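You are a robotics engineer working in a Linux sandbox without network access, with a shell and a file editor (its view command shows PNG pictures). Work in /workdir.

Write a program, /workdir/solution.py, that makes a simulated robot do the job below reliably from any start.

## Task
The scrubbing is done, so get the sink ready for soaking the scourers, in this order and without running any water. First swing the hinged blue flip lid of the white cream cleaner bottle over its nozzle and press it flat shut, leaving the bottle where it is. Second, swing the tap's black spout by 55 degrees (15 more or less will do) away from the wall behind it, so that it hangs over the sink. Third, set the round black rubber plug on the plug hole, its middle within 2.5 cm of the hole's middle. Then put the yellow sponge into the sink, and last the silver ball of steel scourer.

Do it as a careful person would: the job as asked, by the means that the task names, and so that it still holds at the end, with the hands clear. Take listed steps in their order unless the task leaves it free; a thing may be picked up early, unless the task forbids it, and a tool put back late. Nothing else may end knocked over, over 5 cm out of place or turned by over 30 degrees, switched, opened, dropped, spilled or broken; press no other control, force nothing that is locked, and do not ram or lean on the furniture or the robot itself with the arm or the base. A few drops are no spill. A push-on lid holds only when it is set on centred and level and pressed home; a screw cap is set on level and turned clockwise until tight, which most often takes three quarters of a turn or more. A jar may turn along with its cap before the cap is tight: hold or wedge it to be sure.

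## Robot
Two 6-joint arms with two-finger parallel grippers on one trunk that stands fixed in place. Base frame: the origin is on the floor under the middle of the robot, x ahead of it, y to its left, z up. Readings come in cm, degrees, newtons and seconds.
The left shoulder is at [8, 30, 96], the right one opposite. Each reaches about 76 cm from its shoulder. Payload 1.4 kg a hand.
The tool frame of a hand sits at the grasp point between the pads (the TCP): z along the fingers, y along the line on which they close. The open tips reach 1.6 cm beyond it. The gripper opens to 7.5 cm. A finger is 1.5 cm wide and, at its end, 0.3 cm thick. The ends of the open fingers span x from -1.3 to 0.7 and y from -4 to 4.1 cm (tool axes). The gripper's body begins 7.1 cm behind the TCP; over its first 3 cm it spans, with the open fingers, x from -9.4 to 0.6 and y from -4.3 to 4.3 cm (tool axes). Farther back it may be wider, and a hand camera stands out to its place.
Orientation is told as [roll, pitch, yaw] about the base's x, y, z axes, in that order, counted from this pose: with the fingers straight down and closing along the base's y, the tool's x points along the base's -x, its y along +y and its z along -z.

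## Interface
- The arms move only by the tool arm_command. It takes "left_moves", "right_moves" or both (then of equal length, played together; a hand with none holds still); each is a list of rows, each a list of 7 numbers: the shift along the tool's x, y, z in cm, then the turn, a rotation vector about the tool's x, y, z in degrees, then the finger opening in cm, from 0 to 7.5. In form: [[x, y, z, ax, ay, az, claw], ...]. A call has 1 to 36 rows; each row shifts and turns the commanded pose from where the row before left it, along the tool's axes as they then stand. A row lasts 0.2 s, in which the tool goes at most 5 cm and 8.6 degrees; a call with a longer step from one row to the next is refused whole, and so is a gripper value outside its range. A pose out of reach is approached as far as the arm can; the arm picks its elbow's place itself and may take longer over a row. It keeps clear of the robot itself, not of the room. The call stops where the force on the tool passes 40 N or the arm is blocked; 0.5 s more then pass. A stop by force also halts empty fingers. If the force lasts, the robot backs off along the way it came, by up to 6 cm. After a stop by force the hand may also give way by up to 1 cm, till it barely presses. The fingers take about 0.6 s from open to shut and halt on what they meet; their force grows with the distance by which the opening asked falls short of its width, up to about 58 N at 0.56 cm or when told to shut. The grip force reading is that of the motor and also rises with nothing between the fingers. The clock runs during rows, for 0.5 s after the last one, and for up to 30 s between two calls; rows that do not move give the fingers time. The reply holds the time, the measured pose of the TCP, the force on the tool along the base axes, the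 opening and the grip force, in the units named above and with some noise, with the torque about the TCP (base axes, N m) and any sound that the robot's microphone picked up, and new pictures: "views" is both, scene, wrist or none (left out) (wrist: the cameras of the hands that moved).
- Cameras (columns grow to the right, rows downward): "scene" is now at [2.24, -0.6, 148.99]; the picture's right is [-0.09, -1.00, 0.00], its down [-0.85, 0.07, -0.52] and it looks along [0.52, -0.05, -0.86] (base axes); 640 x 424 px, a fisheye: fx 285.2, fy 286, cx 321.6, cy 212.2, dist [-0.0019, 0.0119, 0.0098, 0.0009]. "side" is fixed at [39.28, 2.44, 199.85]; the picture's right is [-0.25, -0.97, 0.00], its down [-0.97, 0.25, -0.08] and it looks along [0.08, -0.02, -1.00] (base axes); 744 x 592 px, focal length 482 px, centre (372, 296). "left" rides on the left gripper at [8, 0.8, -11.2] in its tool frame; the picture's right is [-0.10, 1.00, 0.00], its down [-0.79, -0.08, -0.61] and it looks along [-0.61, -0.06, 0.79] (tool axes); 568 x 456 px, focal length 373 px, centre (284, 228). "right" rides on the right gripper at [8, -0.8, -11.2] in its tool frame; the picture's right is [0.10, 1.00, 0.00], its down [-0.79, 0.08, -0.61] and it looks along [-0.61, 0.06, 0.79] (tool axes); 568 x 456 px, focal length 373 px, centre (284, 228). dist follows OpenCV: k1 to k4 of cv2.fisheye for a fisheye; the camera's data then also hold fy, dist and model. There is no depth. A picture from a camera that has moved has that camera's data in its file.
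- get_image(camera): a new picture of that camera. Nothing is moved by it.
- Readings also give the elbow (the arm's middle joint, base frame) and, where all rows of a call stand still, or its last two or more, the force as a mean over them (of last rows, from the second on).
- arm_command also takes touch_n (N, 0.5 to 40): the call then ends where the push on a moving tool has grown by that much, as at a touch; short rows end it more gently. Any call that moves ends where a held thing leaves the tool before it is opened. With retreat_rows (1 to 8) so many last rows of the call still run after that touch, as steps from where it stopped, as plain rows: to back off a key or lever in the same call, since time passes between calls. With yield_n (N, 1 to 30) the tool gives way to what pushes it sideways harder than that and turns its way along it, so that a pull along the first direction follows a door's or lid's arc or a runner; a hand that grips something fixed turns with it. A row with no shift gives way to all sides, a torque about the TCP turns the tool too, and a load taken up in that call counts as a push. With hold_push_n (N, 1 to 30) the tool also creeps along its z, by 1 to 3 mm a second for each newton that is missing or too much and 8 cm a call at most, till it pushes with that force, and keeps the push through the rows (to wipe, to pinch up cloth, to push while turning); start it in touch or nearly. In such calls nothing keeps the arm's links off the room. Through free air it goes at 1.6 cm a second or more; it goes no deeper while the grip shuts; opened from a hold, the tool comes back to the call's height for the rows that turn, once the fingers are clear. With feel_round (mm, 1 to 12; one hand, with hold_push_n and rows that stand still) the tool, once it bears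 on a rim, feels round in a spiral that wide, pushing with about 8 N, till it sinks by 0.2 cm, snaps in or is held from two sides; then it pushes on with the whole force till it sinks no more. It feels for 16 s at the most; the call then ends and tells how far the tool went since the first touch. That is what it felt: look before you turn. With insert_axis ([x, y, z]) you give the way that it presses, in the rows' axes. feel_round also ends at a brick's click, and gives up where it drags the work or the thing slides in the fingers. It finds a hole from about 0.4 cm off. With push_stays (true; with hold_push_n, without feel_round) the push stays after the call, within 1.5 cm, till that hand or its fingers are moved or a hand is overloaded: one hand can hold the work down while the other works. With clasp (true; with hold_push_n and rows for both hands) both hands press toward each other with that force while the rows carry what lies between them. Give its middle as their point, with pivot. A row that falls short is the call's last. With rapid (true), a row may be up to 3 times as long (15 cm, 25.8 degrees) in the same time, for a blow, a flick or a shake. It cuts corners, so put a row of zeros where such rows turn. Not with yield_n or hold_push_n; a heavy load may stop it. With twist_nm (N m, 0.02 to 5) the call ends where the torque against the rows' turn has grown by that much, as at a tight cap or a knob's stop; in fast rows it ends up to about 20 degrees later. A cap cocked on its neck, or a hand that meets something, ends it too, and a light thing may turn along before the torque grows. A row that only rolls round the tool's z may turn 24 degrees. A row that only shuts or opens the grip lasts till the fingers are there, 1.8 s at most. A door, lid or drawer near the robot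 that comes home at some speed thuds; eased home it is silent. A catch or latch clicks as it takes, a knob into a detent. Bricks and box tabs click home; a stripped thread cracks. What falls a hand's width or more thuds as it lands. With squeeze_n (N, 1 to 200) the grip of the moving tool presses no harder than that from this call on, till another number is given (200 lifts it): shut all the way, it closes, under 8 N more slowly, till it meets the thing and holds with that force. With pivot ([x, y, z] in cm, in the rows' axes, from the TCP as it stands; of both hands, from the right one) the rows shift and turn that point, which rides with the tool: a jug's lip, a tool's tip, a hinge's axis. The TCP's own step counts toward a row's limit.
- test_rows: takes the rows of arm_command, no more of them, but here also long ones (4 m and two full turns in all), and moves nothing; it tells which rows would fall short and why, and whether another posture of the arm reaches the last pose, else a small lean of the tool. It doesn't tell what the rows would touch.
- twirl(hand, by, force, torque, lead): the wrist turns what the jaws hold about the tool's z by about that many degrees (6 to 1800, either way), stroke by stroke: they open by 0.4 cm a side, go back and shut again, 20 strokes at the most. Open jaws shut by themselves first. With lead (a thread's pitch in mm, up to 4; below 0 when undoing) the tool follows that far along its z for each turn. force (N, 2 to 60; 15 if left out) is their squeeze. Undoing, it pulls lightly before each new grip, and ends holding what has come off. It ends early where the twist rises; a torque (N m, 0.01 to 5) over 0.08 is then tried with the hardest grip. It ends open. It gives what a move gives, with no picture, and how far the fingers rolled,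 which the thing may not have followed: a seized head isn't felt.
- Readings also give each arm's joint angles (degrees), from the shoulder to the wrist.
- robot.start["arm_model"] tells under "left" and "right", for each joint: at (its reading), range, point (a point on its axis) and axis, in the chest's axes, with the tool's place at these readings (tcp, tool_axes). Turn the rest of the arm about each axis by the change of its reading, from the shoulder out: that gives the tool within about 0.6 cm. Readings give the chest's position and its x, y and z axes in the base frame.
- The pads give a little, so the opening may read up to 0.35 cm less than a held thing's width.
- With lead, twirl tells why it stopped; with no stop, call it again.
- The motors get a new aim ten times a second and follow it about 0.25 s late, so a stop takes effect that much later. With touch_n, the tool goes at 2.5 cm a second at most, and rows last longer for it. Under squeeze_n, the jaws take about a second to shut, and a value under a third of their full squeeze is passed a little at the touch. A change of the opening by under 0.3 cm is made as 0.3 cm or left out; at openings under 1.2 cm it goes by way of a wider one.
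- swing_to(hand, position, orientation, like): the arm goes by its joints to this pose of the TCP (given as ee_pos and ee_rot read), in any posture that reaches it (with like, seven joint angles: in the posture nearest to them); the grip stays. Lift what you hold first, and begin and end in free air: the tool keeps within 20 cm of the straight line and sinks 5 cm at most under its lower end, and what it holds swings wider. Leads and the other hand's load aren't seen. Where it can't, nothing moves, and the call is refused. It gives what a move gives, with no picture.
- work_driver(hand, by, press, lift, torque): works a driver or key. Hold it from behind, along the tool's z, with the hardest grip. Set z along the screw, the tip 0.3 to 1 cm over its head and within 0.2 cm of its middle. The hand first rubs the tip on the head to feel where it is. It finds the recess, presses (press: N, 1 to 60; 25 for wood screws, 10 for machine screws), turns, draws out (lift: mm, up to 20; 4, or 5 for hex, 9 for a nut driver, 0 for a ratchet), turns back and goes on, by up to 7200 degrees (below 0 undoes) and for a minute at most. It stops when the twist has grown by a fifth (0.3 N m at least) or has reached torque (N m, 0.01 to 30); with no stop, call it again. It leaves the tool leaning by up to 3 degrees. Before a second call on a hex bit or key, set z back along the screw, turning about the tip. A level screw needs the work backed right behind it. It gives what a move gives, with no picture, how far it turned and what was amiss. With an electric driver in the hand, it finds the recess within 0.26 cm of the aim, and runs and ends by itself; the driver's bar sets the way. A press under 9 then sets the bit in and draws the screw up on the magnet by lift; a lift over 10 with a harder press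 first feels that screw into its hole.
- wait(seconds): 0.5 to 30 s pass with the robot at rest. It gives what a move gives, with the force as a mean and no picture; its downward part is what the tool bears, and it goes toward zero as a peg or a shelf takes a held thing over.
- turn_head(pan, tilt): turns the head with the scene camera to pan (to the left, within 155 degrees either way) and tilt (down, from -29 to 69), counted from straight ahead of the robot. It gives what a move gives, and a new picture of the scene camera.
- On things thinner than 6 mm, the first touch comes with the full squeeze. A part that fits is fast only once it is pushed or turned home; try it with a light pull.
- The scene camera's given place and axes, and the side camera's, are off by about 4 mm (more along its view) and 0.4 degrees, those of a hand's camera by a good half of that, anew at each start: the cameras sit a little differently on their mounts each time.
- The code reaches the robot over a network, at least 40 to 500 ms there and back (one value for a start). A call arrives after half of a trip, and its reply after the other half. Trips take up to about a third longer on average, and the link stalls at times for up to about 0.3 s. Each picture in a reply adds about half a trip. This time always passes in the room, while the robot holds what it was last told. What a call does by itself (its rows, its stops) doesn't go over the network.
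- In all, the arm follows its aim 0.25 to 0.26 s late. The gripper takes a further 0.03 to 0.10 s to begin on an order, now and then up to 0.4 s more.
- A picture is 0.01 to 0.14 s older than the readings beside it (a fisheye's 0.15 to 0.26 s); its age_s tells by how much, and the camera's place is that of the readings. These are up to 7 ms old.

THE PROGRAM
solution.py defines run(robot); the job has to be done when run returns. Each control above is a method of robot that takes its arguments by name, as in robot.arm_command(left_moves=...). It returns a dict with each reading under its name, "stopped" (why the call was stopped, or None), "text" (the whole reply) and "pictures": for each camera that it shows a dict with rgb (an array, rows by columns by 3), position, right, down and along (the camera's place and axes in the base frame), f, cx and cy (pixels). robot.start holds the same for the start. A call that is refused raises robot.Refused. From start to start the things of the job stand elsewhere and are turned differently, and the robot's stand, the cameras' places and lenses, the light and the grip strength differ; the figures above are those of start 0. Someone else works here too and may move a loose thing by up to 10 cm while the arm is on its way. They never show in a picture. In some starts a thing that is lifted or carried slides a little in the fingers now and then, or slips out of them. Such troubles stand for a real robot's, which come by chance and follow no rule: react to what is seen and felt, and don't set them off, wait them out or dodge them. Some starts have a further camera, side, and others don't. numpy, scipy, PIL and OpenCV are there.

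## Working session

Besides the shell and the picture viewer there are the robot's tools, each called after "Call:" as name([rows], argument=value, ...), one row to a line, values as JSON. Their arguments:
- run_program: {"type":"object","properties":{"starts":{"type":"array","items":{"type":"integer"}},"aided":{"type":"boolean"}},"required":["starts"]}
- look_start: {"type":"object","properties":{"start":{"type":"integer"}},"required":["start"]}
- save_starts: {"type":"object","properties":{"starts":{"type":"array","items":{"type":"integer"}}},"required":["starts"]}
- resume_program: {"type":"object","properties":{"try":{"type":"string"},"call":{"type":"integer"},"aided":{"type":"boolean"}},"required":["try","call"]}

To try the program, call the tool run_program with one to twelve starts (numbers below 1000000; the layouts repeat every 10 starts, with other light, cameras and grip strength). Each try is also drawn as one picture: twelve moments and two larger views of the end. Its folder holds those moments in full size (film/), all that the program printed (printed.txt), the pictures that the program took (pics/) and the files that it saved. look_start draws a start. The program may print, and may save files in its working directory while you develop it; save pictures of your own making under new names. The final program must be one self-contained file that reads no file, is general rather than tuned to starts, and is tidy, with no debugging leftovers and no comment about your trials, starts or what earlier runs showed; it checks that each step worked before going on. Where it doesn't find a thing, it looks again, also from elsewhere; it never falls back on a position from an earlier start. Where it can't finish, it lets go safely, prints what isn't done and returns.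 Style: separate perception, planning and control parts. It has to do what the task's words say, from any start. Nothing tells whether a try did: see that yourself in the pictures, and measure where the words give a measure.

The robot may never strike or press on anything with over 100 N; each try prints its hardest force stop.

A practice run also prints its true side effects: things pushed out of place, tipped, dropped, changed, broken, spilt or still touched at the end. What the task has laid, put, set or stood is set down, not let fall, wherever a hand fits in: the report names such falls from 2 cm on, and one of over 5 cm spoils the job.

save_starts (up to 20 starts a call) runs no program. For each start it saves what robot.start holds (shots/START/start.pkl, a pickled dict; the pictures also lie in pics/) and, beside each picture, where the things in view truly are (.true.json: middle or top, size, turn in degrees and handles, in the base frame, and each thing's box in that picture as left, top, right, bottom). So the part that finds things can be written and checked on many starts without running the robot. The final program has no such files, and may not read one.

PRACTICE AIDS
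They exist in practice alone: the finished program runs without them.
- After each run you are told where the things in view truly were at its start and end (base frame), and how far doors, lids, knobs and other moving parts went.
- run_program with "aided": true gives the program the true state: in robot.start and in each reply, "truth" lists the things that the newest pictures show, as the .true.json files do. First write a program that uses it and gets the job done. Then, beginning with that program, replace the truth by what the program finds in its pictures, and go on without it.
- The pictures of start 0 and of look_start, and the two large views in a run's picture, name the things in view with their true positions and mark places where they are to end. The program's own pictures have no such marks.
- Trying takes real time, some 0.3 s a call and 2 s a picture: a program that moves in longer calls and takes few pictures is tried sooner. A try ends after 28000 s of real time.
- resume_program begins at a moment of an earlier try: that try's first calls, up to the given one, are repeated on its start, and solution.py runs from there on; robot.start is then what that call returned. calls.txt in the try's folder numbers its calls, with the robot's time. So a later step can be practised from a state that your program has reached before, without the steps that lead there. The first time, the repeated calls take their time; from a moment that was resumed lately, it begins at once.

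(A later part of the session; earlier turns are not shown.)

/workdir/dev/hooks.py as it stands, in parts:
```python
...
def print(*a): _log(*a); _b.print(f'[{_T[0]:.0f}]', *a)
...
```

Call:
run_program(starts=[48211,730512,9043,265874,51935,804766,3317,612408,77129,950340])

```text
start 48211: the simulator could not run this start; take another

start 730512: the program ran to its end; ended at 286 s after 110 calls; force stops 0; side effects: none; picture: runs/031_start730512/film.png
truly, at the start (base frame, cm): cream cleaner flip lid middle [49.8, 21.5, 108.2], turned to 120.0 degrees (shut 0.0, open 150.0); tap spout middle [82.8, -17.4, 110.6], turned to 55.0 degrees (shut -100.0, open 60.0); sink plug middle [44.0, 1.4, 87.5], turned -80.0 degrees; plug hole top [61.5, -23.7, 71.8], turned -90.0 degrees; sponge middle [63.3, 8.6, 88.0]; sink top [63.8, -23.8, 72.4], turned -90.0 degrees; steel scourer middle [42.5, 9.5, 87.7]; oven knob middle [33.7, 37.5, 79.0], turned to 0.0 degrees (shut 0.0, open 240.0); cream cleaner middle [46.5, 21.5, 96.3], turned -90.0 degrees; pan support middle [50.5, 44.9, 86.2], turned -90.0 degrees; back right ring knob middle [33.7, 61.5, 79.0], turned to 0.0 degrees (shut 0.0, open 160.0); sponge cloth middle [63.1, 7.6, 86.5], its own corners [[57.5, 16.7, 86.2], [56.9, -1.2, 86.2], [57.7, -1.0, 86.6], [58.3, 16.8, 86.6]], 53% lying open; front right ring knob middle [33.7, 69.0, 79.0], turned to 0.0 degrees (shut 0.0, open 160.0); right sink cupboard door middle [37.3, -29.8, 46.4], turned to 0.0 degrees (shut 0.0, open 88.0)
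truly, at the end (base frame, cm): cream cleaner flip lid middle [46.5, 21.5, 107.0], turned to -0.0 degrees (shut 0.0, open 150.0); tap spout middle [74.4, -11.6, 110.6], turned to 1.5 degrees (shut -100.0, open 60.0); sink plug middle [61.4, -23.7, 73.3], turned -79.0 degrees; plug hole top [61.5, -23.7, 71.8], turned -90.0 degrees; sponge middle [72.0, -14.8, 74.0]; sink top [63.8, -23.8, 72.4], turned -90.0 degrees; steel scourer middle [69.0, -31.3, 74.1]; cream cleaner middle [46.5, 21.5, 96.3], turned -90.0 degrees; small burner cap middle [50.5, 44.9, 86.4], turned -90.0 degrees; pan support middle [50.5, 44.9, 86.2], turned -90.0 degrees; oven knob middle [33.7, 37.5, 79.0], turned to 0.0 degrees (shut 0.0, open 240.0); back right ring knob middle [33.7, 61.5, 79.0], turned to 0.0 degrees (shut 0.0, open 160.0); front right ring knob middle [33.7, 69.0, 79.0], turned to 0.0 degrees (shut 0.0, open 160.0); pan support middle [50.5, 75.9, 86.2], turned -90.0 degrees
truly, parts that move: cream cleaner flip lid turns from 0 (shut) to 150 (open) degrees: 120 at the start, -0 to 120 on the way, -0 at the end; tap spout turns from -100 (shut) to 60 (open) degrees: 55 at the start, 1.5 to 55 on the way, 1.5 at the end; oven knob turns from 0 (shut) to 240 (open) degrees: 0 at the start, 0 to 0 on the way, 0 at the end; back right ring knob turns from 0 (shut) to 160 (open) degrees: 0 at the start, 0 to 0 on the way, 0 at the end; front right ring knob turns from 0 (shut) to 160 (open) degrees: 0 at the start, 0 to 0 on the way, 0 at the end; right sink cupboard door turns from 0 (shut) to 88 (open) degrees: 0 at the start, 0 to 0 on the way, 0 at the end; tap heat knob turns from 0 (shut) to 95 (open) degrees: -0 at the start, -0 to -0 on the way, -0 at the end; tap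 lever turns from 0 (shut) to 30 (open) degrees: 0 at the start, 0 to 0 on the way, 0 at the end
All done.

start 9043: the program ran to its end; ended at 295 s after 109 calls; force stops 0; side effects: none; picture: runs/031_start9043/film.png
truly, at the start (base frame, cm): cream cleaner flip lid middle [49.8, 16.5, 108.2], turned to 120.0 degrees (shut 0.0, open 150.0); tap spout middle [82.8, -22.4, 110.6], turned to 55.0 degrees (shut -100.0, open 60.0); sink plug middle [47.3, -2.0, 87.5], turned 106.0 degrees; plug hole top [61.5, -28.8, 71.8], turned -90.0 degrees; sponge middle [63.3, 3.6, 88.0]; sink top [63.8, -28.8, 72.4], turned -90.0 degrees; steel scourer middle [42.5, 4.5, 87.7]; oven knob middle [33.7, 32.5, 79.0], turned to 0.0 degrees (shut 0.0, open 240.0); pan support middle [50.5, 39.9, 86.2], turned -90.0 degrees; cream cleaner middle [46.5, 16.5, 96.3], turned -90.0 degrees; sponge cloth middle [63.1, 2.6, 86.5], its own corners [[57.5, 11.7, 86.2], [56.9, -6.2, 86.2], [57.7, -6.0, 86.6], [58.3, 11.8, 86.6]], 53% lying open; pan support middle [76.0, 39.9, 86.2], turned -90.0 degrees; belly pot middle [76.0, 39.9, 92.7], turned -138.0 degrees; pot lid middle [76.0, 39.9, 99.5], turned -90.0 degrees; pan support middle [50.5, 70.9, 86.2], turned -90.0 degrees; right sink cupboard door middle [37.3, -34.8, 46.4], turned to 0.0 degrees (shut 0.0, open 88.0)
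truly, at the end (base frame, cm): cream cleaner flip lid middle [46.5, 16.5, 107.0], turned to -0.0 degrees (shut 0.0, open 150.0); tap spout middle [74.4, -16.6, 110.6], turned to 1.2 degrees (shut -100.0, open 60.0); sink plug middle [61.6, -28.8, 73.3], turned 117.0 degrees; plug hole top [61.5, -28.8, 71.8], turned -90.0 degrees; sponge middle [71.8, -20.2, 73.9]; sink top [63.8, -28.8, 72.4], turned -90.0 degrees; steel scourer middle [69.6, -37.0, 74.1]; small burner cap middle [50.5, 39.9, 86.4], turned -90.0 degrees; pan support middle [50.5, 39.9, 86.2], turned -90.0 degrees; oven knob middle [33.7, 32.5, 79.0], turned to 0.0 degrees (shut 0.0, open 240.0); cream cleaner middle [46.5, 16.5, 96.3], turned -90.0 degrees; back right ring knob middle [33.7, 56.5, 79.0], turned to 0.0 degrees (shut 0.0, open 160.0); front right ring knob middle [33.7, 64.0, 79.0], turned to 0.0 degrees (shut 0.0, open 160.0); large burner cap middle [50.5, 70.9, 86.4], turned -90.0 degrees; pan support middle [50.5, 70.9, 86.2], turned -90.0 degrees; front left ring knob middle [33.7, 71.5, 79.0], turned to 0.0 degrees (shut 0.0, open 160.0)
truly, parts that move: cream cleaner flip lid turns from 0 (shut) to 150 (open) degrees: 120 at the start, -0 to 120 on the way, -0 at the end; tap spout turns from -100 (shut) to 60 (open) degrees: 55 at the start, 1.2 to 55 on the way, 1.2 at the end; oven knob turns from 0 (shut) to 240 (open) degrees: 0 at the start, 0 to 0 on the way, 0 at the end; right sink cupboard door turns from 0 (shut) to 88 (open) degrees: 0 at the start, 0 to 0 on the way, 0 at the end; tap lever turns from 0 (shut) to 30 (open) degrees: 0 at the start, 0 to 0 on the way, 0 at the end; tap heat knob turns from 0 (shut) to 95 (open) degrees: -0 at the start, -0 to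 -0 on the way, -0 at the end; back right ring knob turns from 0 (shut) to 160 (open) degrees: 0 at the start, 0 to 0 on the way, 0 at the end; front right ring knob turns from 0 (shut) to 160 (open) degrees: 0 at the start, 0 to 0 on the way, 0 at the end
All done.

start 265874: the program ran to its end; ended at 306 s after 109 calls; force stops 0; side effects: none; picture: runs/031_start265874/film.png
truly, at the start (base frame, cm): cream cleaner flip lid middle [44.8, 21.5, 108.2], turned to 120.0 degrees (shut 0.0, open 150.0); tap spout middle [77.8, -17.4, 110.6], turned to 55.0 degrees (shut -100.0, open 60.0); sink plug middle [48.1, 9.7, 87.5], turned 92.0 degrees; plug hole top [56.5, -23.7, 71.8], turned -90.0 degrees; sponge middle [58.3, 8.6, 88.0]; sink top [58.8, -23.8, 72.4], turned -90.0 degrees; steel scourer middle [37.5, 9.5, 87.7]; cream cleaner middle [41.5, 21.5, 96.3], turned -90.0 degrees; pan support middle [45.5, 44.9, 86.2], turned -90.0 degrees; oven knob middle [28.7, 37.5, 79.0], turned to 0.0 degrees (shut 0.0, open 240.0); sponge cloth middle [58.1, 7.6, 86.5], its own corners [[52.5, 16.7, 86.2], [51.9, -1.2, 86.2], [52.7, -1.0, 86.6], [53.3, 16.8, 86.6]], 53% lying open; pan support middle [71.0, 44.9, 86.2], turned -90.0 degrees; belly pot middle [71.0, 44.9, 92.7], turned -138.0 degrees; pot lid middle [71.0, 44.9, 99.5], turned -90.0 degrees; back right ring knob middle [28.7, 61.5, 79.0], turned to 0.0 degrees (shut 0.0, open 160.0); cutlery holder middle [84.1, 10.4, 92.7], turned -93.0 degrees
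truly, at the end (base frame, cm): cream cleaner flip lid middle [41.5, 21.5, 107.0], turned to -0.0 degrees (shut 0.0, open 150.0); tap spout middle [69.4, -11.7, 110.6], turned to 1.6 degrees (shut -100.0, open 60.0); sink plug middle [56.1, -23.9, 73.7], turned 103.0 degrees; plug hole top [56.5, -23.7, 71.8], turned -90.0 degrees; sponge middle [66.3, -15.6, 73.8]; sink top [58.8, -23.8, 72.4], turned -90.0 degrees; steel scourer middle [62.9, -32.0, 74.1]; small burner cap middle [45.5, 44.9, 86.4], turned -90.0 degrees; pan support middle [45.5, 44.9, 86.2], turned -90.0 degrees; cream cleaner middle [41.5, 21.5, 96.3], turned -90.0 degrees; oven knob middle [28.7, 37.5, 79.0], turned to 0.0 degrees (shut 0.0, open 240.0); back right ring knob middle [28.7, 61.5, 79.0], turned to 0.0 degrees (shut 0.0, open 160.0); front right ring knob middle [28.7, 69.0, 79.0], turned to 0.0 degrees (shut 0.0, open 160.0); pot lid middle [71.0, 44.9, 99.5], turned -90.0 degrees; belly pot middle [71.0, 44.9, 92.7], turned -138.0 degrees; pan support middle [45.5, 75.9, 86.2], turned -90.0 degrees
truly, parts that move: cream cleaner flip lid turns from 0 (shut) to 150 (open) degrees: 120 at the start, -0 to 120 on the way, -0 at the end; tap spout turns from -100 (shut) to 60 (open) degrees: 55 at the start, 1.6 to 55 on the way, 1.6 at the end; oven knob turns from 0 (shut) to 240 (open) degrees: 0 at the start, 0 to 0 on the way, 0 at the end; back right ring knob turns from 0 (shut) to 160 (open) degrees: 0 at the start, 0 to 0 on the way, 0 at the end; front right ring knob turns from 0 (shut) to 160 (open) degrees: 0 at the start, 0 to 0 on the way, 0 at the end; tap lever turns from 0 (shut) to 30 (open) degrees: 0 at the start, 0 to 0 on the way, 0 at the end; tap heat knob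 turns from 0 (shut) to 95 (open) degrees: -0 at the start, -0 to -0 on the way, -0 at the end; hand soap pump slides from 0 (shut) to 11 (open) mm: -0 at the start, -0 to -0 on the way, -0 at the end
All done.

start 51935: the program ran to its end; ended at 283 s after 110 calls; force stops 0; side effects: none; picture: runs/031_start51935/film.png
truly, at the start (base frame, cm): cream cleaner flip lid middle [49.8, 16.5, 108.2], turned to 120.0 degrees (shut 0.0, open 150.0); tap spout middle [82.8, -22.4, 110.6], turned to 55.0 degrees (shut -100.0, open 60.0); sink plug middle [52.0, 0.7, 87.5], turned -143.0 degrees; plug hole top [61.5, -28.8, 71.8], turned -90.0 degrees; sponge middle [63.3, 3.6, 88.0]; sink top [63.8, -28.8, 72.4], turned -90.0 degrees; steel scourer middle [42.5, 4.5, 87.7]; oven knob middle [33.7, 32.5, 79.0], turned to 0.0 degrees (shut 0.0, open 240.0); small burner cap middle [50.5, 39.9, 86.4], turned -90.0 degrees; pan support middle [50.5, 39.9, 86.2], turned -90.0 degrees; cream cleaner middle [46.5, 16.5, 96.3], turned -90.0 degrees; sponge cloth middle [63.1, 2.6, 86.5], its own corners [[57.5, 11.7, 86.2], [56.9, -6.2, 86.2], [57.7, -6.0, 86.6], [58.3, 11.8, 86.6]], 53% lying open; pan support middle [76.0, 39.9, 86.2], turned -90.0 degrees; belly pot middle [76.0, 39.9, 92.7], turned -138.0 degrees; pot lid middle [76.0, 39.9, 99.5], turned -90.0 degrees; right sink cupboard door middle [37.3, -34.8, 46.4], turned to 0.0 degrees (shut 0.0, open 88.0)
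truly, at the end (base frame, cm): cream cleaner flip lid middle [46.5, 16.5, 107.0], turned to -0.0 degrees (shut 0.0, open 150.0); tap spout middle [74.6, -17.0, 110.6], turned to 3.5 degrees (shut -100.0, open 60.0); sink plug middle [61.4, -28.9, 73.3], turned -137.0 degrees; plug hole top [61.5, -28.8, 71.8], turned -90.0 degrees; sponge middle [68.5, -20.2, 73.8]; sink top [63.8, -28.8, 72.4], turned -90.0 degrees; steel scourer middle [66.7, -36.6, 74.1]; small burner cap middle [50.5, 39.9, 86.4], turned -90.0 degrees; pan support middle [50.5, 39.9, 86.2], turned -90.0 degrees; oven knob middle [33.7, 32.5, 79.0], turned to 0.0 degrees (shut 0.0, open 240.0); cream cleaner middle [46.5, 16.5, 96.3], turned -90.0 degrees; back right ring knob middle [33.7, 56.5, 79.0], turned to 0.0 degrees (shut 0.0, open 160.0); front right ring knob middle [33.7, 64.0, 79.0], turned to 0.0 degrees (shut 0.0, open 160.0); pan support middle [50.5, 70.9, 86.2], turned -90.0 degrees; front left ring knob middle [33.7, 71.5, 79.0], turned to 0.0 degrees (shut 0.0, open 160.0); pot lid middle [76.0, 39.9, 99.5], turned -90.0 degrees
truly, parts that move: cream cleaner flip lid turns from 0 (shut) to 150 (open) degrees: 120 at the start, -0 to 120 on the way, -0 at the end; tap spout turns from -100 (shut) to 60 (open) degrees: 55 at the start, 3.5 to 55 on the way, 3.5 at the end; oven knob turns from 0 (shut) to 240 (open) degrees: 0 at the start, 0 to 0 on the way, 0 at the end; right sink cupboard door turns from 0 (shut) to 88 (open) degrees: 0 at the start, 0 to 0 on the way, 0 at the end; tap lever turns from 0 (shut) to 30 (open) degrees: 0 at the start, 0 to 0 on the way, 0 at the end; tap heat knob turns from 0 (shut) to 95 (open) degrees: -0 at the start, -0 to -0 on the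 way, -0 at the end; back right ring knob turns from 0 (shut) to 160 (open) degrees: 0 at the start, 0 to 0 on the way, 0 at the end; front right ring knob turns from 0 (shut) to 160 (open) degrees: 0 at the start, 0 to 0 on the way, 0 at the end
All done.

start 804766: the program ran to its end; ended at 276 s after 109 calls; force stops 0; side effects: none; picture: runs/031_start804766/film.png
truly, at the start (base frame, cm): cream cleaner flip lid middle [44.8, 26.5, 108.2], turned to 120.0 degrees (shut 0.0, open 150.0); tap spout middle [77.8, -12.4, 110.6], turned to 55.0 degrees (shut -100.0, open 60.0); sink plug middle [47.2, 17.8, 87.5], turned -99.0 degrees; plug hole top [56.5, -18.7, 71.8], turned -90.0 degrees; sponge middle [58.3, 13.6, 88.0]; sink top [58.8, -18.8, 72.4], turned -90.0 degrees; steel scourer middle [37.5, 14.5, 87.7]; oven knob middle [28.7, 42.5, 79.0], turned to 0.0 degrees (shut 0.0, open 240.0); small burner cap middle [45.5, 49.9, 86.4], turned -90.0 degrees; cream cleaner middle [41.5, 26.5, 96.3], turned -90.0 degrees; pan support middle [45.5, 49.9, 86.2], turned -90.0 degrees; back right ring knob middle [28.7, 66.5, 79.0], turned to 0.0 degrees (shut 0.0, open 160.0); front right ring knob middle [28.7, 74.0, 79.0], turned to 0.0 degrees (shut 0.0, open 160.0); hand soap bottle middle [79.9, -32.6, 92.1], turned -90.0 degrees; hand soap pump middle [79.8, -32.3, 99.9], slid to -0.0 (shut 0.0, open 1.1); right sink cupboard door middle [32.3, -24.8, 46.4], turned to 0.0 degrees (shut 0.0, open 88.0)
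truly, at the end (base frame, cm): cream cleaner flip lid middle [41.5, 26.5, 107.0], turned to -0.0 degrees (shut 0.0, open 150.0); tap spout middle [69.2, -6.2, 110.6], turned to -1.0 degrees (shut -100.0, open 60.0); sink plug middle [55.8, -19.0, 73.8], turned -135.0 degrees; plug hole top [56.5, -18.7, 71.8], turned -90.0 degrees; sponge middle [66.6, -9.9, 73.9]; sink top [58.8, -18.8, 72.4], turned -90.0 degrees; steel scourer middle [62.9, -26.9, 74.1]; cream cleaner middle [41.5, 26.5, 96.3], turned -90.0 degrees; small burner cap middle [45.5, 49.9, 86.4], turned -90.0 degrees; pan support middle [45.5, 49.9, 86.2], turned -90.0 degrees; oven knob middle [28.7, 42.5, 79.0], turned to 0.0 degrees (shut 0.0, open 240.0); back right ring knob middle [28.7, 66.5, 79.0], turned to 0.0 degrees (shut 0.0, open 160.0); pot lid middle [71.0, 49.9, 99.5], turned -90.0 degrees; belly pot middle [71.0, 49.9, 92.7], turned -138.0 degrees
truly, parts that move: cream cleaner flip lid turns from 0 (shut) to 150 (open) degrees: 120 at the start, -0 to 120 on the way, -0 at the end; tap spout turns from -100 (shut) to 60 (open) degrees: 55 at the start, -1 to 55 on the way, -1 at the end; oven knob turns from 0 (shut) to 240 (open) degrees: 0 at the start, 0 to 0 on the way, 0 at the end; back right ring knob turns from 0 (shut) to 160 (open) degrees: 0 at the start, 0 to 0 on the way, 0 at the end; front right ring knob turns from 0 (shut) to 160 (open) degrees: 0 at the start, 0 to 0 on the way, 0 at the end; hand soap pump slides from 0 (shut) to 11 (open) mm: -0 at the start, -0 to -0 on the way, -0 at the end; right sink cupboard door turns from 0 (shut) to 88 (open) degrees: 0 at the start, 0 to 0 on the way, 0 at the end; tap heat knob turns from 0 (shut) to 95 (open)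 degrees: -0 at the start, -0 to -0 on the way, -0 at the end
All done.

start 3317: the program ran to its end; ended at 279 s after 110 calls; force stops 0; side effects: none; picture: runs/031_start3317/film.png
truly, at the start (base frame, cm): cream cleaner flip lid middle [44.8, 21.5, 108.2], turned to 120.0 degrees (shut 0.0, open 150.0); tap spout middle [77.8, -17.4, 110.6], turned to 55.0 degrees (shut -100.0, open 60.0); sink plug middle [39.7, 1.8, 87.5], turned 8.0 degrees; plug hole top [56.5, -23.7, 71.8], turned -90.0 degrees; sponge middle [58.3, 8.6, 88.0]; sink top [58.8, -23.8, 72.4], turned -90.0 degrees; steel scourer middle [37.5, 9.5, 87.7]; cream cleaner middle [41.5, 21.5, 96.3], turned -90.0 degrees; small burner cap middle [45.5, 44.9, 86.4], turned -90.0 degrees; pan support middle [45.5, 44.9, 86.2], turned -90.0 degrees; sponge cloth middle [58.1, 7.6, 86.5], its own corners [[52.5, 16.7, 86.2], [51.9, -1.2, 86.2], [52.7, -1.0, 86.6], [53.3, 16.8, 86.6]], 53% lying open; oven knob middle [28.7, 37.5, 79.0], turned to 0.0 degrees (shut 0.0, open 240.0); belly pot middle [71.0, 44.9, 92.7], turned -138.0 degrees; pan support middle [71.0, 44.9, 86.2], turned -90.0 degrees; pot lid middle [71.0, 44.9, 99.5], turned -90.0 degrees; back right ring knob middle [28.7, 61.5, 79.0], turned to 0.0 degrees (shut 0.0, open 160.0)
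truly, at the end (base frame, cm): cream cleaner flip lid middle [41.5, 21.5, 107.0], turned to -0.0 degrees (shut 0.0, open 150.0); tap spout middle [69.5, -11.7, 110.6], turned to 2.0 degrees (shut -100.0, open 60.0); sink plug middle [56.5, -23.6, 73.3], turned -14.0 degrees; plug hole top [56.5, -23.7, 71.8], turned -90.0 degrees; sponge middle [65.9, -14.2, 74.0]; sink top [58.8, -23.8, 72.4], turned -90.0 degrees; steel scourer middle [63.3, -32.0, 74.1]; small burner cap middle [45.5, 44.9, 86.4], turned -90.0 degrees; cream cleaner middle [41.5, 21.5, 96.3], turned -90.0 degrees; pan support middle [45.5, 44.9, 86.2], turned -90.0 degrees; oven knob middle [28.7, 37.5, 79.0], turned to 0.0 degrees (shut 0.0, open 240.0); front right ring knob middle [28.7, 69.0, 79.0], turned to 0.0 degrees (shut 0.0, open 160.0); pot lid middle [71.0, 44.9, 99.5], turned -90.0 degrees; pan support middle [45.5, 75.9, 86.2], turned -90.0 degrees; belly pot middle [71.0, 44.9, 92.7], turned -138.0 degrees
truly, parts that move: cream cleaner flip lid turns from 0 (shut) to 150 (open) degrees: 120 at the start, -0 to 120 on the way, -0 at the end; tap spout turns from -100 (shut) to 60 (open) degrees: 55 at the start, 2 to 55 on the way, 2 at the end; oven knob turns from 0 (shut) to 240 (open) degrees: 0 at the start, 0 to 0 on the way, 0 at the end; back right ring knob turns from 0 (shut) to 160 (open) degrees: 0 at the start, 0 to 0 on the way, 0 at the end; front right ring knob turns from 0 (shut) to 160 (open) degrees: 0 at the start, 0 to 0 on the way, 0 at the end; tap lever turns from 0 (shut) to 30 (open) degrees: 0 at the start, 0 to 0 on the way, 0 at the end; tap heat knob turns from 0 (shut) to 95 (open) degrees: -0 at the start, -0 to -0 on the way, -0 at the end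; hand soap pump slides from 0 (shut) to 11 (open) mm: -0 at the start, -0 to -0 on the way, -0 at the end
All done.

start 612408: the program ran to its end; ended at 288 s after 109 calls; force stops 0; side effects: none; picture: runs/031_start612408/film.png
truly, at the start (base frame, cm): cream cleaner flip lid middle [49.8, 16.5, 108.2], turned to 120.0 degrees (shut 0.0, open 150.0); tap spout middle [82.8, -22.4, 110.6], turned to 55.0 degrees (shut -100.0, open 60.0); sink plug middle [50.9, 0.4, 87.5], turned -23.0 degrees; plug hole top [61.5, -28.8, 71.8], turned -90.0 degrees; sponge middle [63.3, 3.6, 88.0]; sink top [63.8, -28.8, 72.4], turned -90.0 degrees; steel scourer middle [42.5, 4.5, 87.7]; oven knob middle [33.7, 32.5, 79.0], turned to 0.0 degrees (shut 0.0, open 240.0); cream cleaner middle [46.5, 16.5, 96.3], turned -90.0 degrees; small burner cap middle [50.5, 39.9, 86.4], turned -90.0 degrees; pan support middle [50.5, 39.9, 86.2], turned -90.0 degrees; back right ring knob middle [33.7, 56.5, 79.0], turned to 0.0 degrees (shut 0.0, open 160.0); front right ring knob middle [33.7, 64.0, 79.0], turned to 0.0 degrees (shut 0.0, open 160.0); sponge cloth middle [63.1, 2.6, 86.5], its own corners [[57.5, 11.7, 86.2], [56.9, -6.2, 86.2], [57.7, -6.0, 86.6], [58.3, 11.8, 86.6]], 53% lying open; right sink cupboard door middle [37.3, -34.8, 46.4], turned to 0.0 degrees (shut 0.0, open 88.0); tap lever middle [79.9, -15.3, 96.1], turned to 0.0 degrees (shut 0.0, open 30.0)
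truly, at the end (base frame, cm): cream cleaner flip lid middle [46.5, 16.5, 107.0], turned to -0.0 degrees (shut 0.0, open 150.0); tap spout middle [74.6, -16.9, 110.6], turned to 3.0 degrees (shut -100.0, open 60.0); sink plug middle [60.9, -29.1, 73.8], turned 8.0 degrees; plug hole top [61.5, -28.8, 71.8], turned -90.0 degrees; sponge middle [70.7, -20.3, 73.8]; sink top [63.8, -28.8, 72.4], turned -90.0 degrees; steel scourer middle [68.4, -37.3, 74.1]; small burner cap middle [50.5, 39.9, 86.4], turned -90.0 degrees; pan support middle [50.5, 39.9, 86.2], turned -90.0 degrees; oven knob middle [33.7, 32.5, 79.0], turned to 0.0 degrees (shut 0.0, open 240.0); cream cleaner middle [46.5, 16.5, 96.3], turned -90.0 degrees; back right ring knob middle [33.7, 56.5, 79.0], turned to 0.0 degrees (shut 0.0, open 160.0); front right ring knob middle [33.7, 64.0, 79.0], turned to 0.0 degrees (shut 0.0, open 160.0); large burner cap middle [50.5, 70.9, 86.4], turned -90.0 degrees; pan support middle [50.5, 70.9, 86.2], turned -90.0 degrees; front left ring knob middle [33.7, 71.5, 79.0], turned to 0.0 degrees (shut 0.0, open 160.0)
truly, parts that move: cream cleaner flip lid turns from 0 (shut) to 150 (open) degrees: 120 at the start, -0 to 120 on the way, -0 at the end; tap spout turns from -100 (shut) to 60 (open) degrees: 55 at the start, 3 to 55 on the way, 3 at the end; oven knob turns from 0 (shut) to 240 (open) degrees: 0 at the start, 0 to 0 on the way, 0 at the end; back right ring knob turns from 0 (shut) to 160 (open) degrees: 0 at the start, 0 to 0 on the way, 0 at the end; front right ring knob turns from 0 (shut) to 160 (open) degrees: 0 at the start, 0 to 0 on the way, 0 at the end; right sink cupboard door turns from 0 (shut) to 88 (open) degrees: 0 at the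 start, 0 to 0 on the way, 0 at the end; tap lever turns from 0 (shut) to 30 (open) degrees: 0 at the start, 0 to 0 on the way, 0 at the end; front left ring knob turns from 0 (shut) to 160 (open) degrees: 0 at the start, 0 to 0 on the way, 0 at the end
All done.

start 77129: the program ran to its end; ended at 287 s after 109 calls; force stops 0; side effects: none; picture: runs/031_start77129/film.png
truly, at the start (base frame, cm): cream cleaner flip lid middle [49.8, 26.5, 108.2], turned to 120.0 degrees (shut 0.0, open 150.0); tap spout middle [82.8, -12.4, 110.6], turned to 55.0 degrees (shut -100.0, open 60.0); sink plug middle [48.6, 9.3, 87.5], turned -105.0 degrees; plug hole top [61.5, -18.7, 71.8], turned -90.0 degrees; sponge middle [63.3, 13.6, 88.0]; sink top [63.8, -18.8, 72.4], turned -90.0 degrees; steel scourer middle [42.5, 14.5, 87.7]; oven knob middle [33.7, 42.5, 79.0], turned to 0.0 degrees (shut 0.0, open 240.0); small burner cap middle [50.5, 49.9, 86.4], turned -90.0 degrees; pan support middle [50.5, 49.9, 86.2], turned -90.0 degrees; cream cleaner middle [46.5, 26.5, 96.3], turned -90.0 degrees; sponge cloth middle [63.1, 12.6, 86.5], its own corners [[57.5, 21.7, 86.2], [56.9, 3.8, 86.2], [57.7, 4.0, 86.6], [58.3, 21.8, 86.6]], 53% lying open; belly pot middle [76.0, 49.9, 92.7], turned -138.0 degrees; pan support middle [76.0, 49.9, 86.2], turned -90.0 degrees; pot lid middle [76.0, 49.9, 99.5], turned -90.0 degrees; pan support middle [50.5, 80.9, 86.2], turned -90.0 degrees
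truly, at the end (base frame, cm): cream cleaner flip lid middle [46.5, 26.5, 107.0], turned to -0.0 degrees (shut 0.0, open 150.0); tap spout middle [74.4, -6.6, 110.6], turned to 1.0 degrees (shut -100.0, open 60.0); sink plug middle [61.4, -18.8, 73.3], turned -117.0 degrees; plug hole top [61.5, -18.7, 71.8], turned -90.0 degrees; sponge middle [70.5, -9.9, 73.8]; sink top [63.8, -18.8, 72.4], turned -90.0 degrees; steel scourer middle [67.9, -27.1, 74.1]; cream cleaner middle [46.5, 26.5, 96.3], turned -90.0 degrees; oven knob middle [33.7, 42.5, 79.0], turned to 0.0 degrees (shut 0.0, open 240.0); small burner cap middle [50.5, 49.9, 86.4], turned -90.0 degrees; pan support middle [50.5, 49.9, 86.2], turned -90.0 degrees; back right ring knob middle [33.7, 66.5, 79.0], turned to 0.0 degrees (shut 0.0, open 160.0); front right ring knob middle [33.7, 74.0, 79.0], turned to 0.0 degrees (shut 0.0, open 160.0)
truly, parts that move: cream cleaner flip lid turns from 0 (shut) to 150 (open) degrees: 120 at the start, -0 to 120 on the way, -0 at the end; tap spout turns from -100 (shut) to 60 (open) degrees: 55 at the start, 1 to 55 on the way, 1 at the end; oven knob turns from 0 (shut) to 240 (open) degrees: 0 at the start, 0 to 0 on the way, 0 at the end; right sink cupboard door turns from 0 (shut) to 88 (open) degrees: 0 at the start, 0 to 0 on the way, 0 at the end; back right ring knob turns from 0 (shut) to 160 (open) degrees: 0 at the start, 0 to 0 on the way, 0 at the end; front right ring knob turns from 0 (shut) to 160 (open) degrees: 0 at the start, 0 to 0 on the way, 0 at the end; tap heat knob turns from 0 (shut) to 95 (open) degrees: -0 at the start, -0 to -0 on the way, -0 at the end; tap lever turns from 0 (shut) to 30 (open) degrees: 0 at the start, 0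 to 0 on the way, 0 at the end
All done.

start 950340: the program ran to its end; ended at 272 s after 110 calls; force stops 0; side effects: none; picture: runs/031_start950340/film.png
truly, at the start (base frame, cm): cream cleaner flip lid middle [44.8, 21.5, 108.2], turned to 120.0 degrees (shut 0.0, open 150.0); tap spout middle [77.8, -17.4, 110.6], turned to 55.0 degrees (shut -100.0, open 60.0); sink plug middle [40.7, 0.8, 87.5], turned -100.0 degrees; plug hole top [56.5, -23.7, 71.8], turned -90.0 degrees; sponge middle [58.3, 8.6, 88.0]; sink top [58.8, -23.8, 72.4], turned -90.0 degrees; steel scourer middle [37.5, 9.5, 87.7]; cream cleaner middle [41.5, 21.5, 96.3], turned -90.0 degrees; small burner cap middle [45.5, 44.9, 86.4], turned -90.0 degrees; pan support middle [45.5, 44.9, 86.2], turned -90.0 degrees; oven knob middle [28.7, 37.5, 79.0], turned to 0.0 degrees (shut 0.0, open 240.0); sponge cloth middle [58.1, 7.6, 86.5], its own corners [[52.5, 16.7, 86.2], [51.9, -1.2, 86.2], [52.7, -1.0, 86.6], [53.3, 16.8, 86.6]], 53% lying open; pan support middle [71.0, 44.9, 86.2], turned -90.0 degrees; belly pot middle [71.0, 44.9, 92.7], turned -138.0 degrees; pot lid middle [71.0, 44.9, 99.5], turned -90.0 degrees; back right ring knob middle [28.7, 61.5, 79.0], turned to 0.0 degrees (shut 0.0, open 160.0)
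truly, at the end (base frame, cm): cream cleaner flip lid middle [41.5, 21.5, 107.0], turned to -0.0 degrees (shut 0.0, open 150.0); tap spout middle [69.3, -11.5, 110.6], turned to 0.5 degrees (shut -100.0, open 60.0); sink plug middle [55.9, -23.6, 73.7], turned -98.0 degrees; plug hole top [56.5, -23.7, 71.8], turned -90.0 degrees; sponge middle [65.3, -14.1, 73.9]; sink top [58.8, -23.8, 72.4], turned -90.0 degrees; steel scourer middle [62.8, -31.3, 74.1]; small burner cap middle [45.5, 44.9, 86.4], turned -90.0 degrees; pan support middle [45.5, 44.9, 86.2], turned -90.0 degrees; cream cleaner middle [41.5, 21.5, 96.3], turned -90.0 degrees; oven knob middle [28.7, 37.5, 79.0], turned to 0.0 degrees (shut 0.0, open 240.0); front right ring knob middle [28.7, 69.0, 79.0], turned to 0.0 degrees (shut 0.0, open 160.0); pot lid middle [71.0, 44.9, 99.5], turned -90.0 degrees; belly pot middle [71.0, 44.9, 92.7], turned -138.0 degrees; pan support middle [45.5, 75.9, 86.2], turned -90.0 degrees; pan support middle [71.0, 44.9, 86.2], turned -90.0 degrees
truly, parts that move: cream cleaner flip lid turns from 0 (shut) to 150 (open) degrees: 120 at the start, -0 to 120 on the way, -0 at the end; tap spout turns from -100 (shut) to 60 (open) degrees: 55 at the start, 0.5 to 55 on the way, 0.5 at the end; oven knob turns from 0 (shut) to 240 (open) degrees: 0 at the start, 0 to 0 on the way, 0 at the end; back right ring knob turns from 0 (shut) to 160 (open) degrees: 0 at the start, 0 to 0 on the way, 0 at the end; front right ring knob turns from 0 (shut) to 160 (open) degrees: 0 at the start, 0 to 0 on the way, 0 at the end; tap lever turns from 0 (shut) to 30 (open) degrees: 0 at the start, 0 to 0 on the way, 0 at the end; tap heat knob turns from 0 (shut) to 95 (open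) degrees: -0 at the start, -0 to -0 on the way, -0 at the end; hand soap pump slides from 0 (shut) to 11 (open) mm: -0 at the start, -0 to -0 on the way, -0 at the end
All done.
```

View /workdir/runs/031_start804766/film.png

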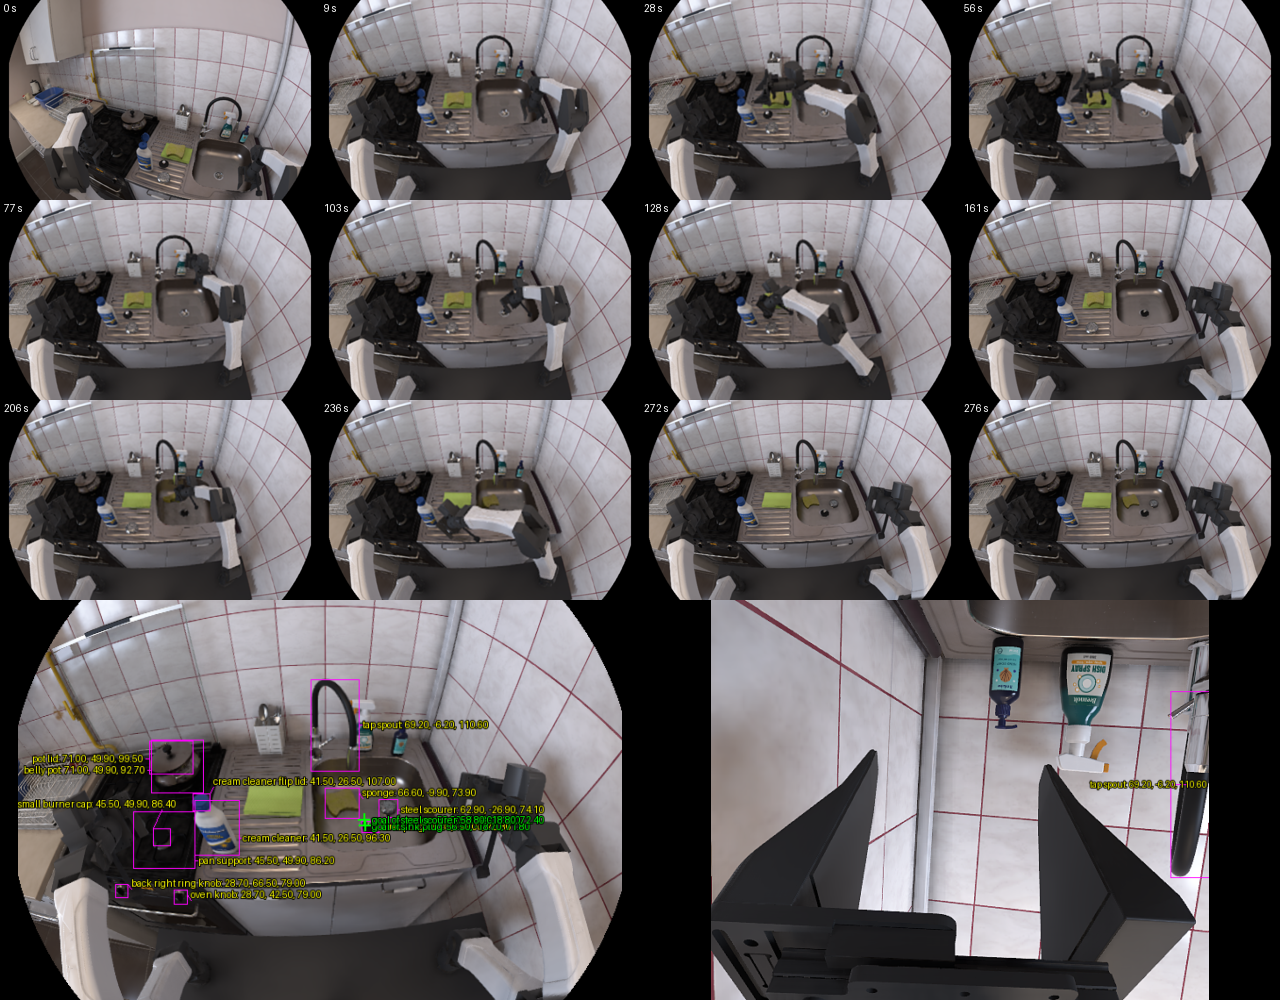

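```bash
cd /workdir && cat src/*.py | cmp - solution.py && echo "solution.py is the hook-free build"; grep -n "^import\|^from" solution.py; grep -c "print(" solution.py; for d in runs/030_* runs/031_*; do [ -f $d/printed.txt ] && echo "$d: $(tr '\n' '|' < $d/printed.txt)"; done
```

```text
solution.py is the hook-free build
14:import re
15:from contextlib import suppress
16:from copy import copy
17:from dataclasses import dataclass, field, replace
18:from functools import partial
19:from itertools import dropwhile, product
21:import cv2
22:import numpy as np
23:from scipy.ndimage import map_coordinates
24:from scipy.sparse.csgraph import dijkstra
25:from scipy.spatial.transform import Rotation
2
runs/030_start158: All done.|
runs/030_start181: All done.|
runs/030_start182: All done.|
runs/030_start183: All done.|
runs/030_start184: All done.|
runs/030_start185: All done.|
runs/030_start186: All done.|
runs/030_start187: All done.|
runs/030_start188: All done.|
runs/030_start189: Starting the step anew: the sponge had to be brought nearer to the right hand|All done.|
runs/030_start190: Starting the step anew: the hand's camera doesn't show the plug where it was|All done.|
runs/031_start265874: All done.|
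runs/031_start3317: All done.|
runs/031_start51935: All done.|
runs/031_start612408: All done.|
runs/031_start730512: All done.|
runs/031_start77129: All done.|
runs/031_start804766: All done.|
runs/031_start9043: All done.|
runs/031_start950340: All done.|
```

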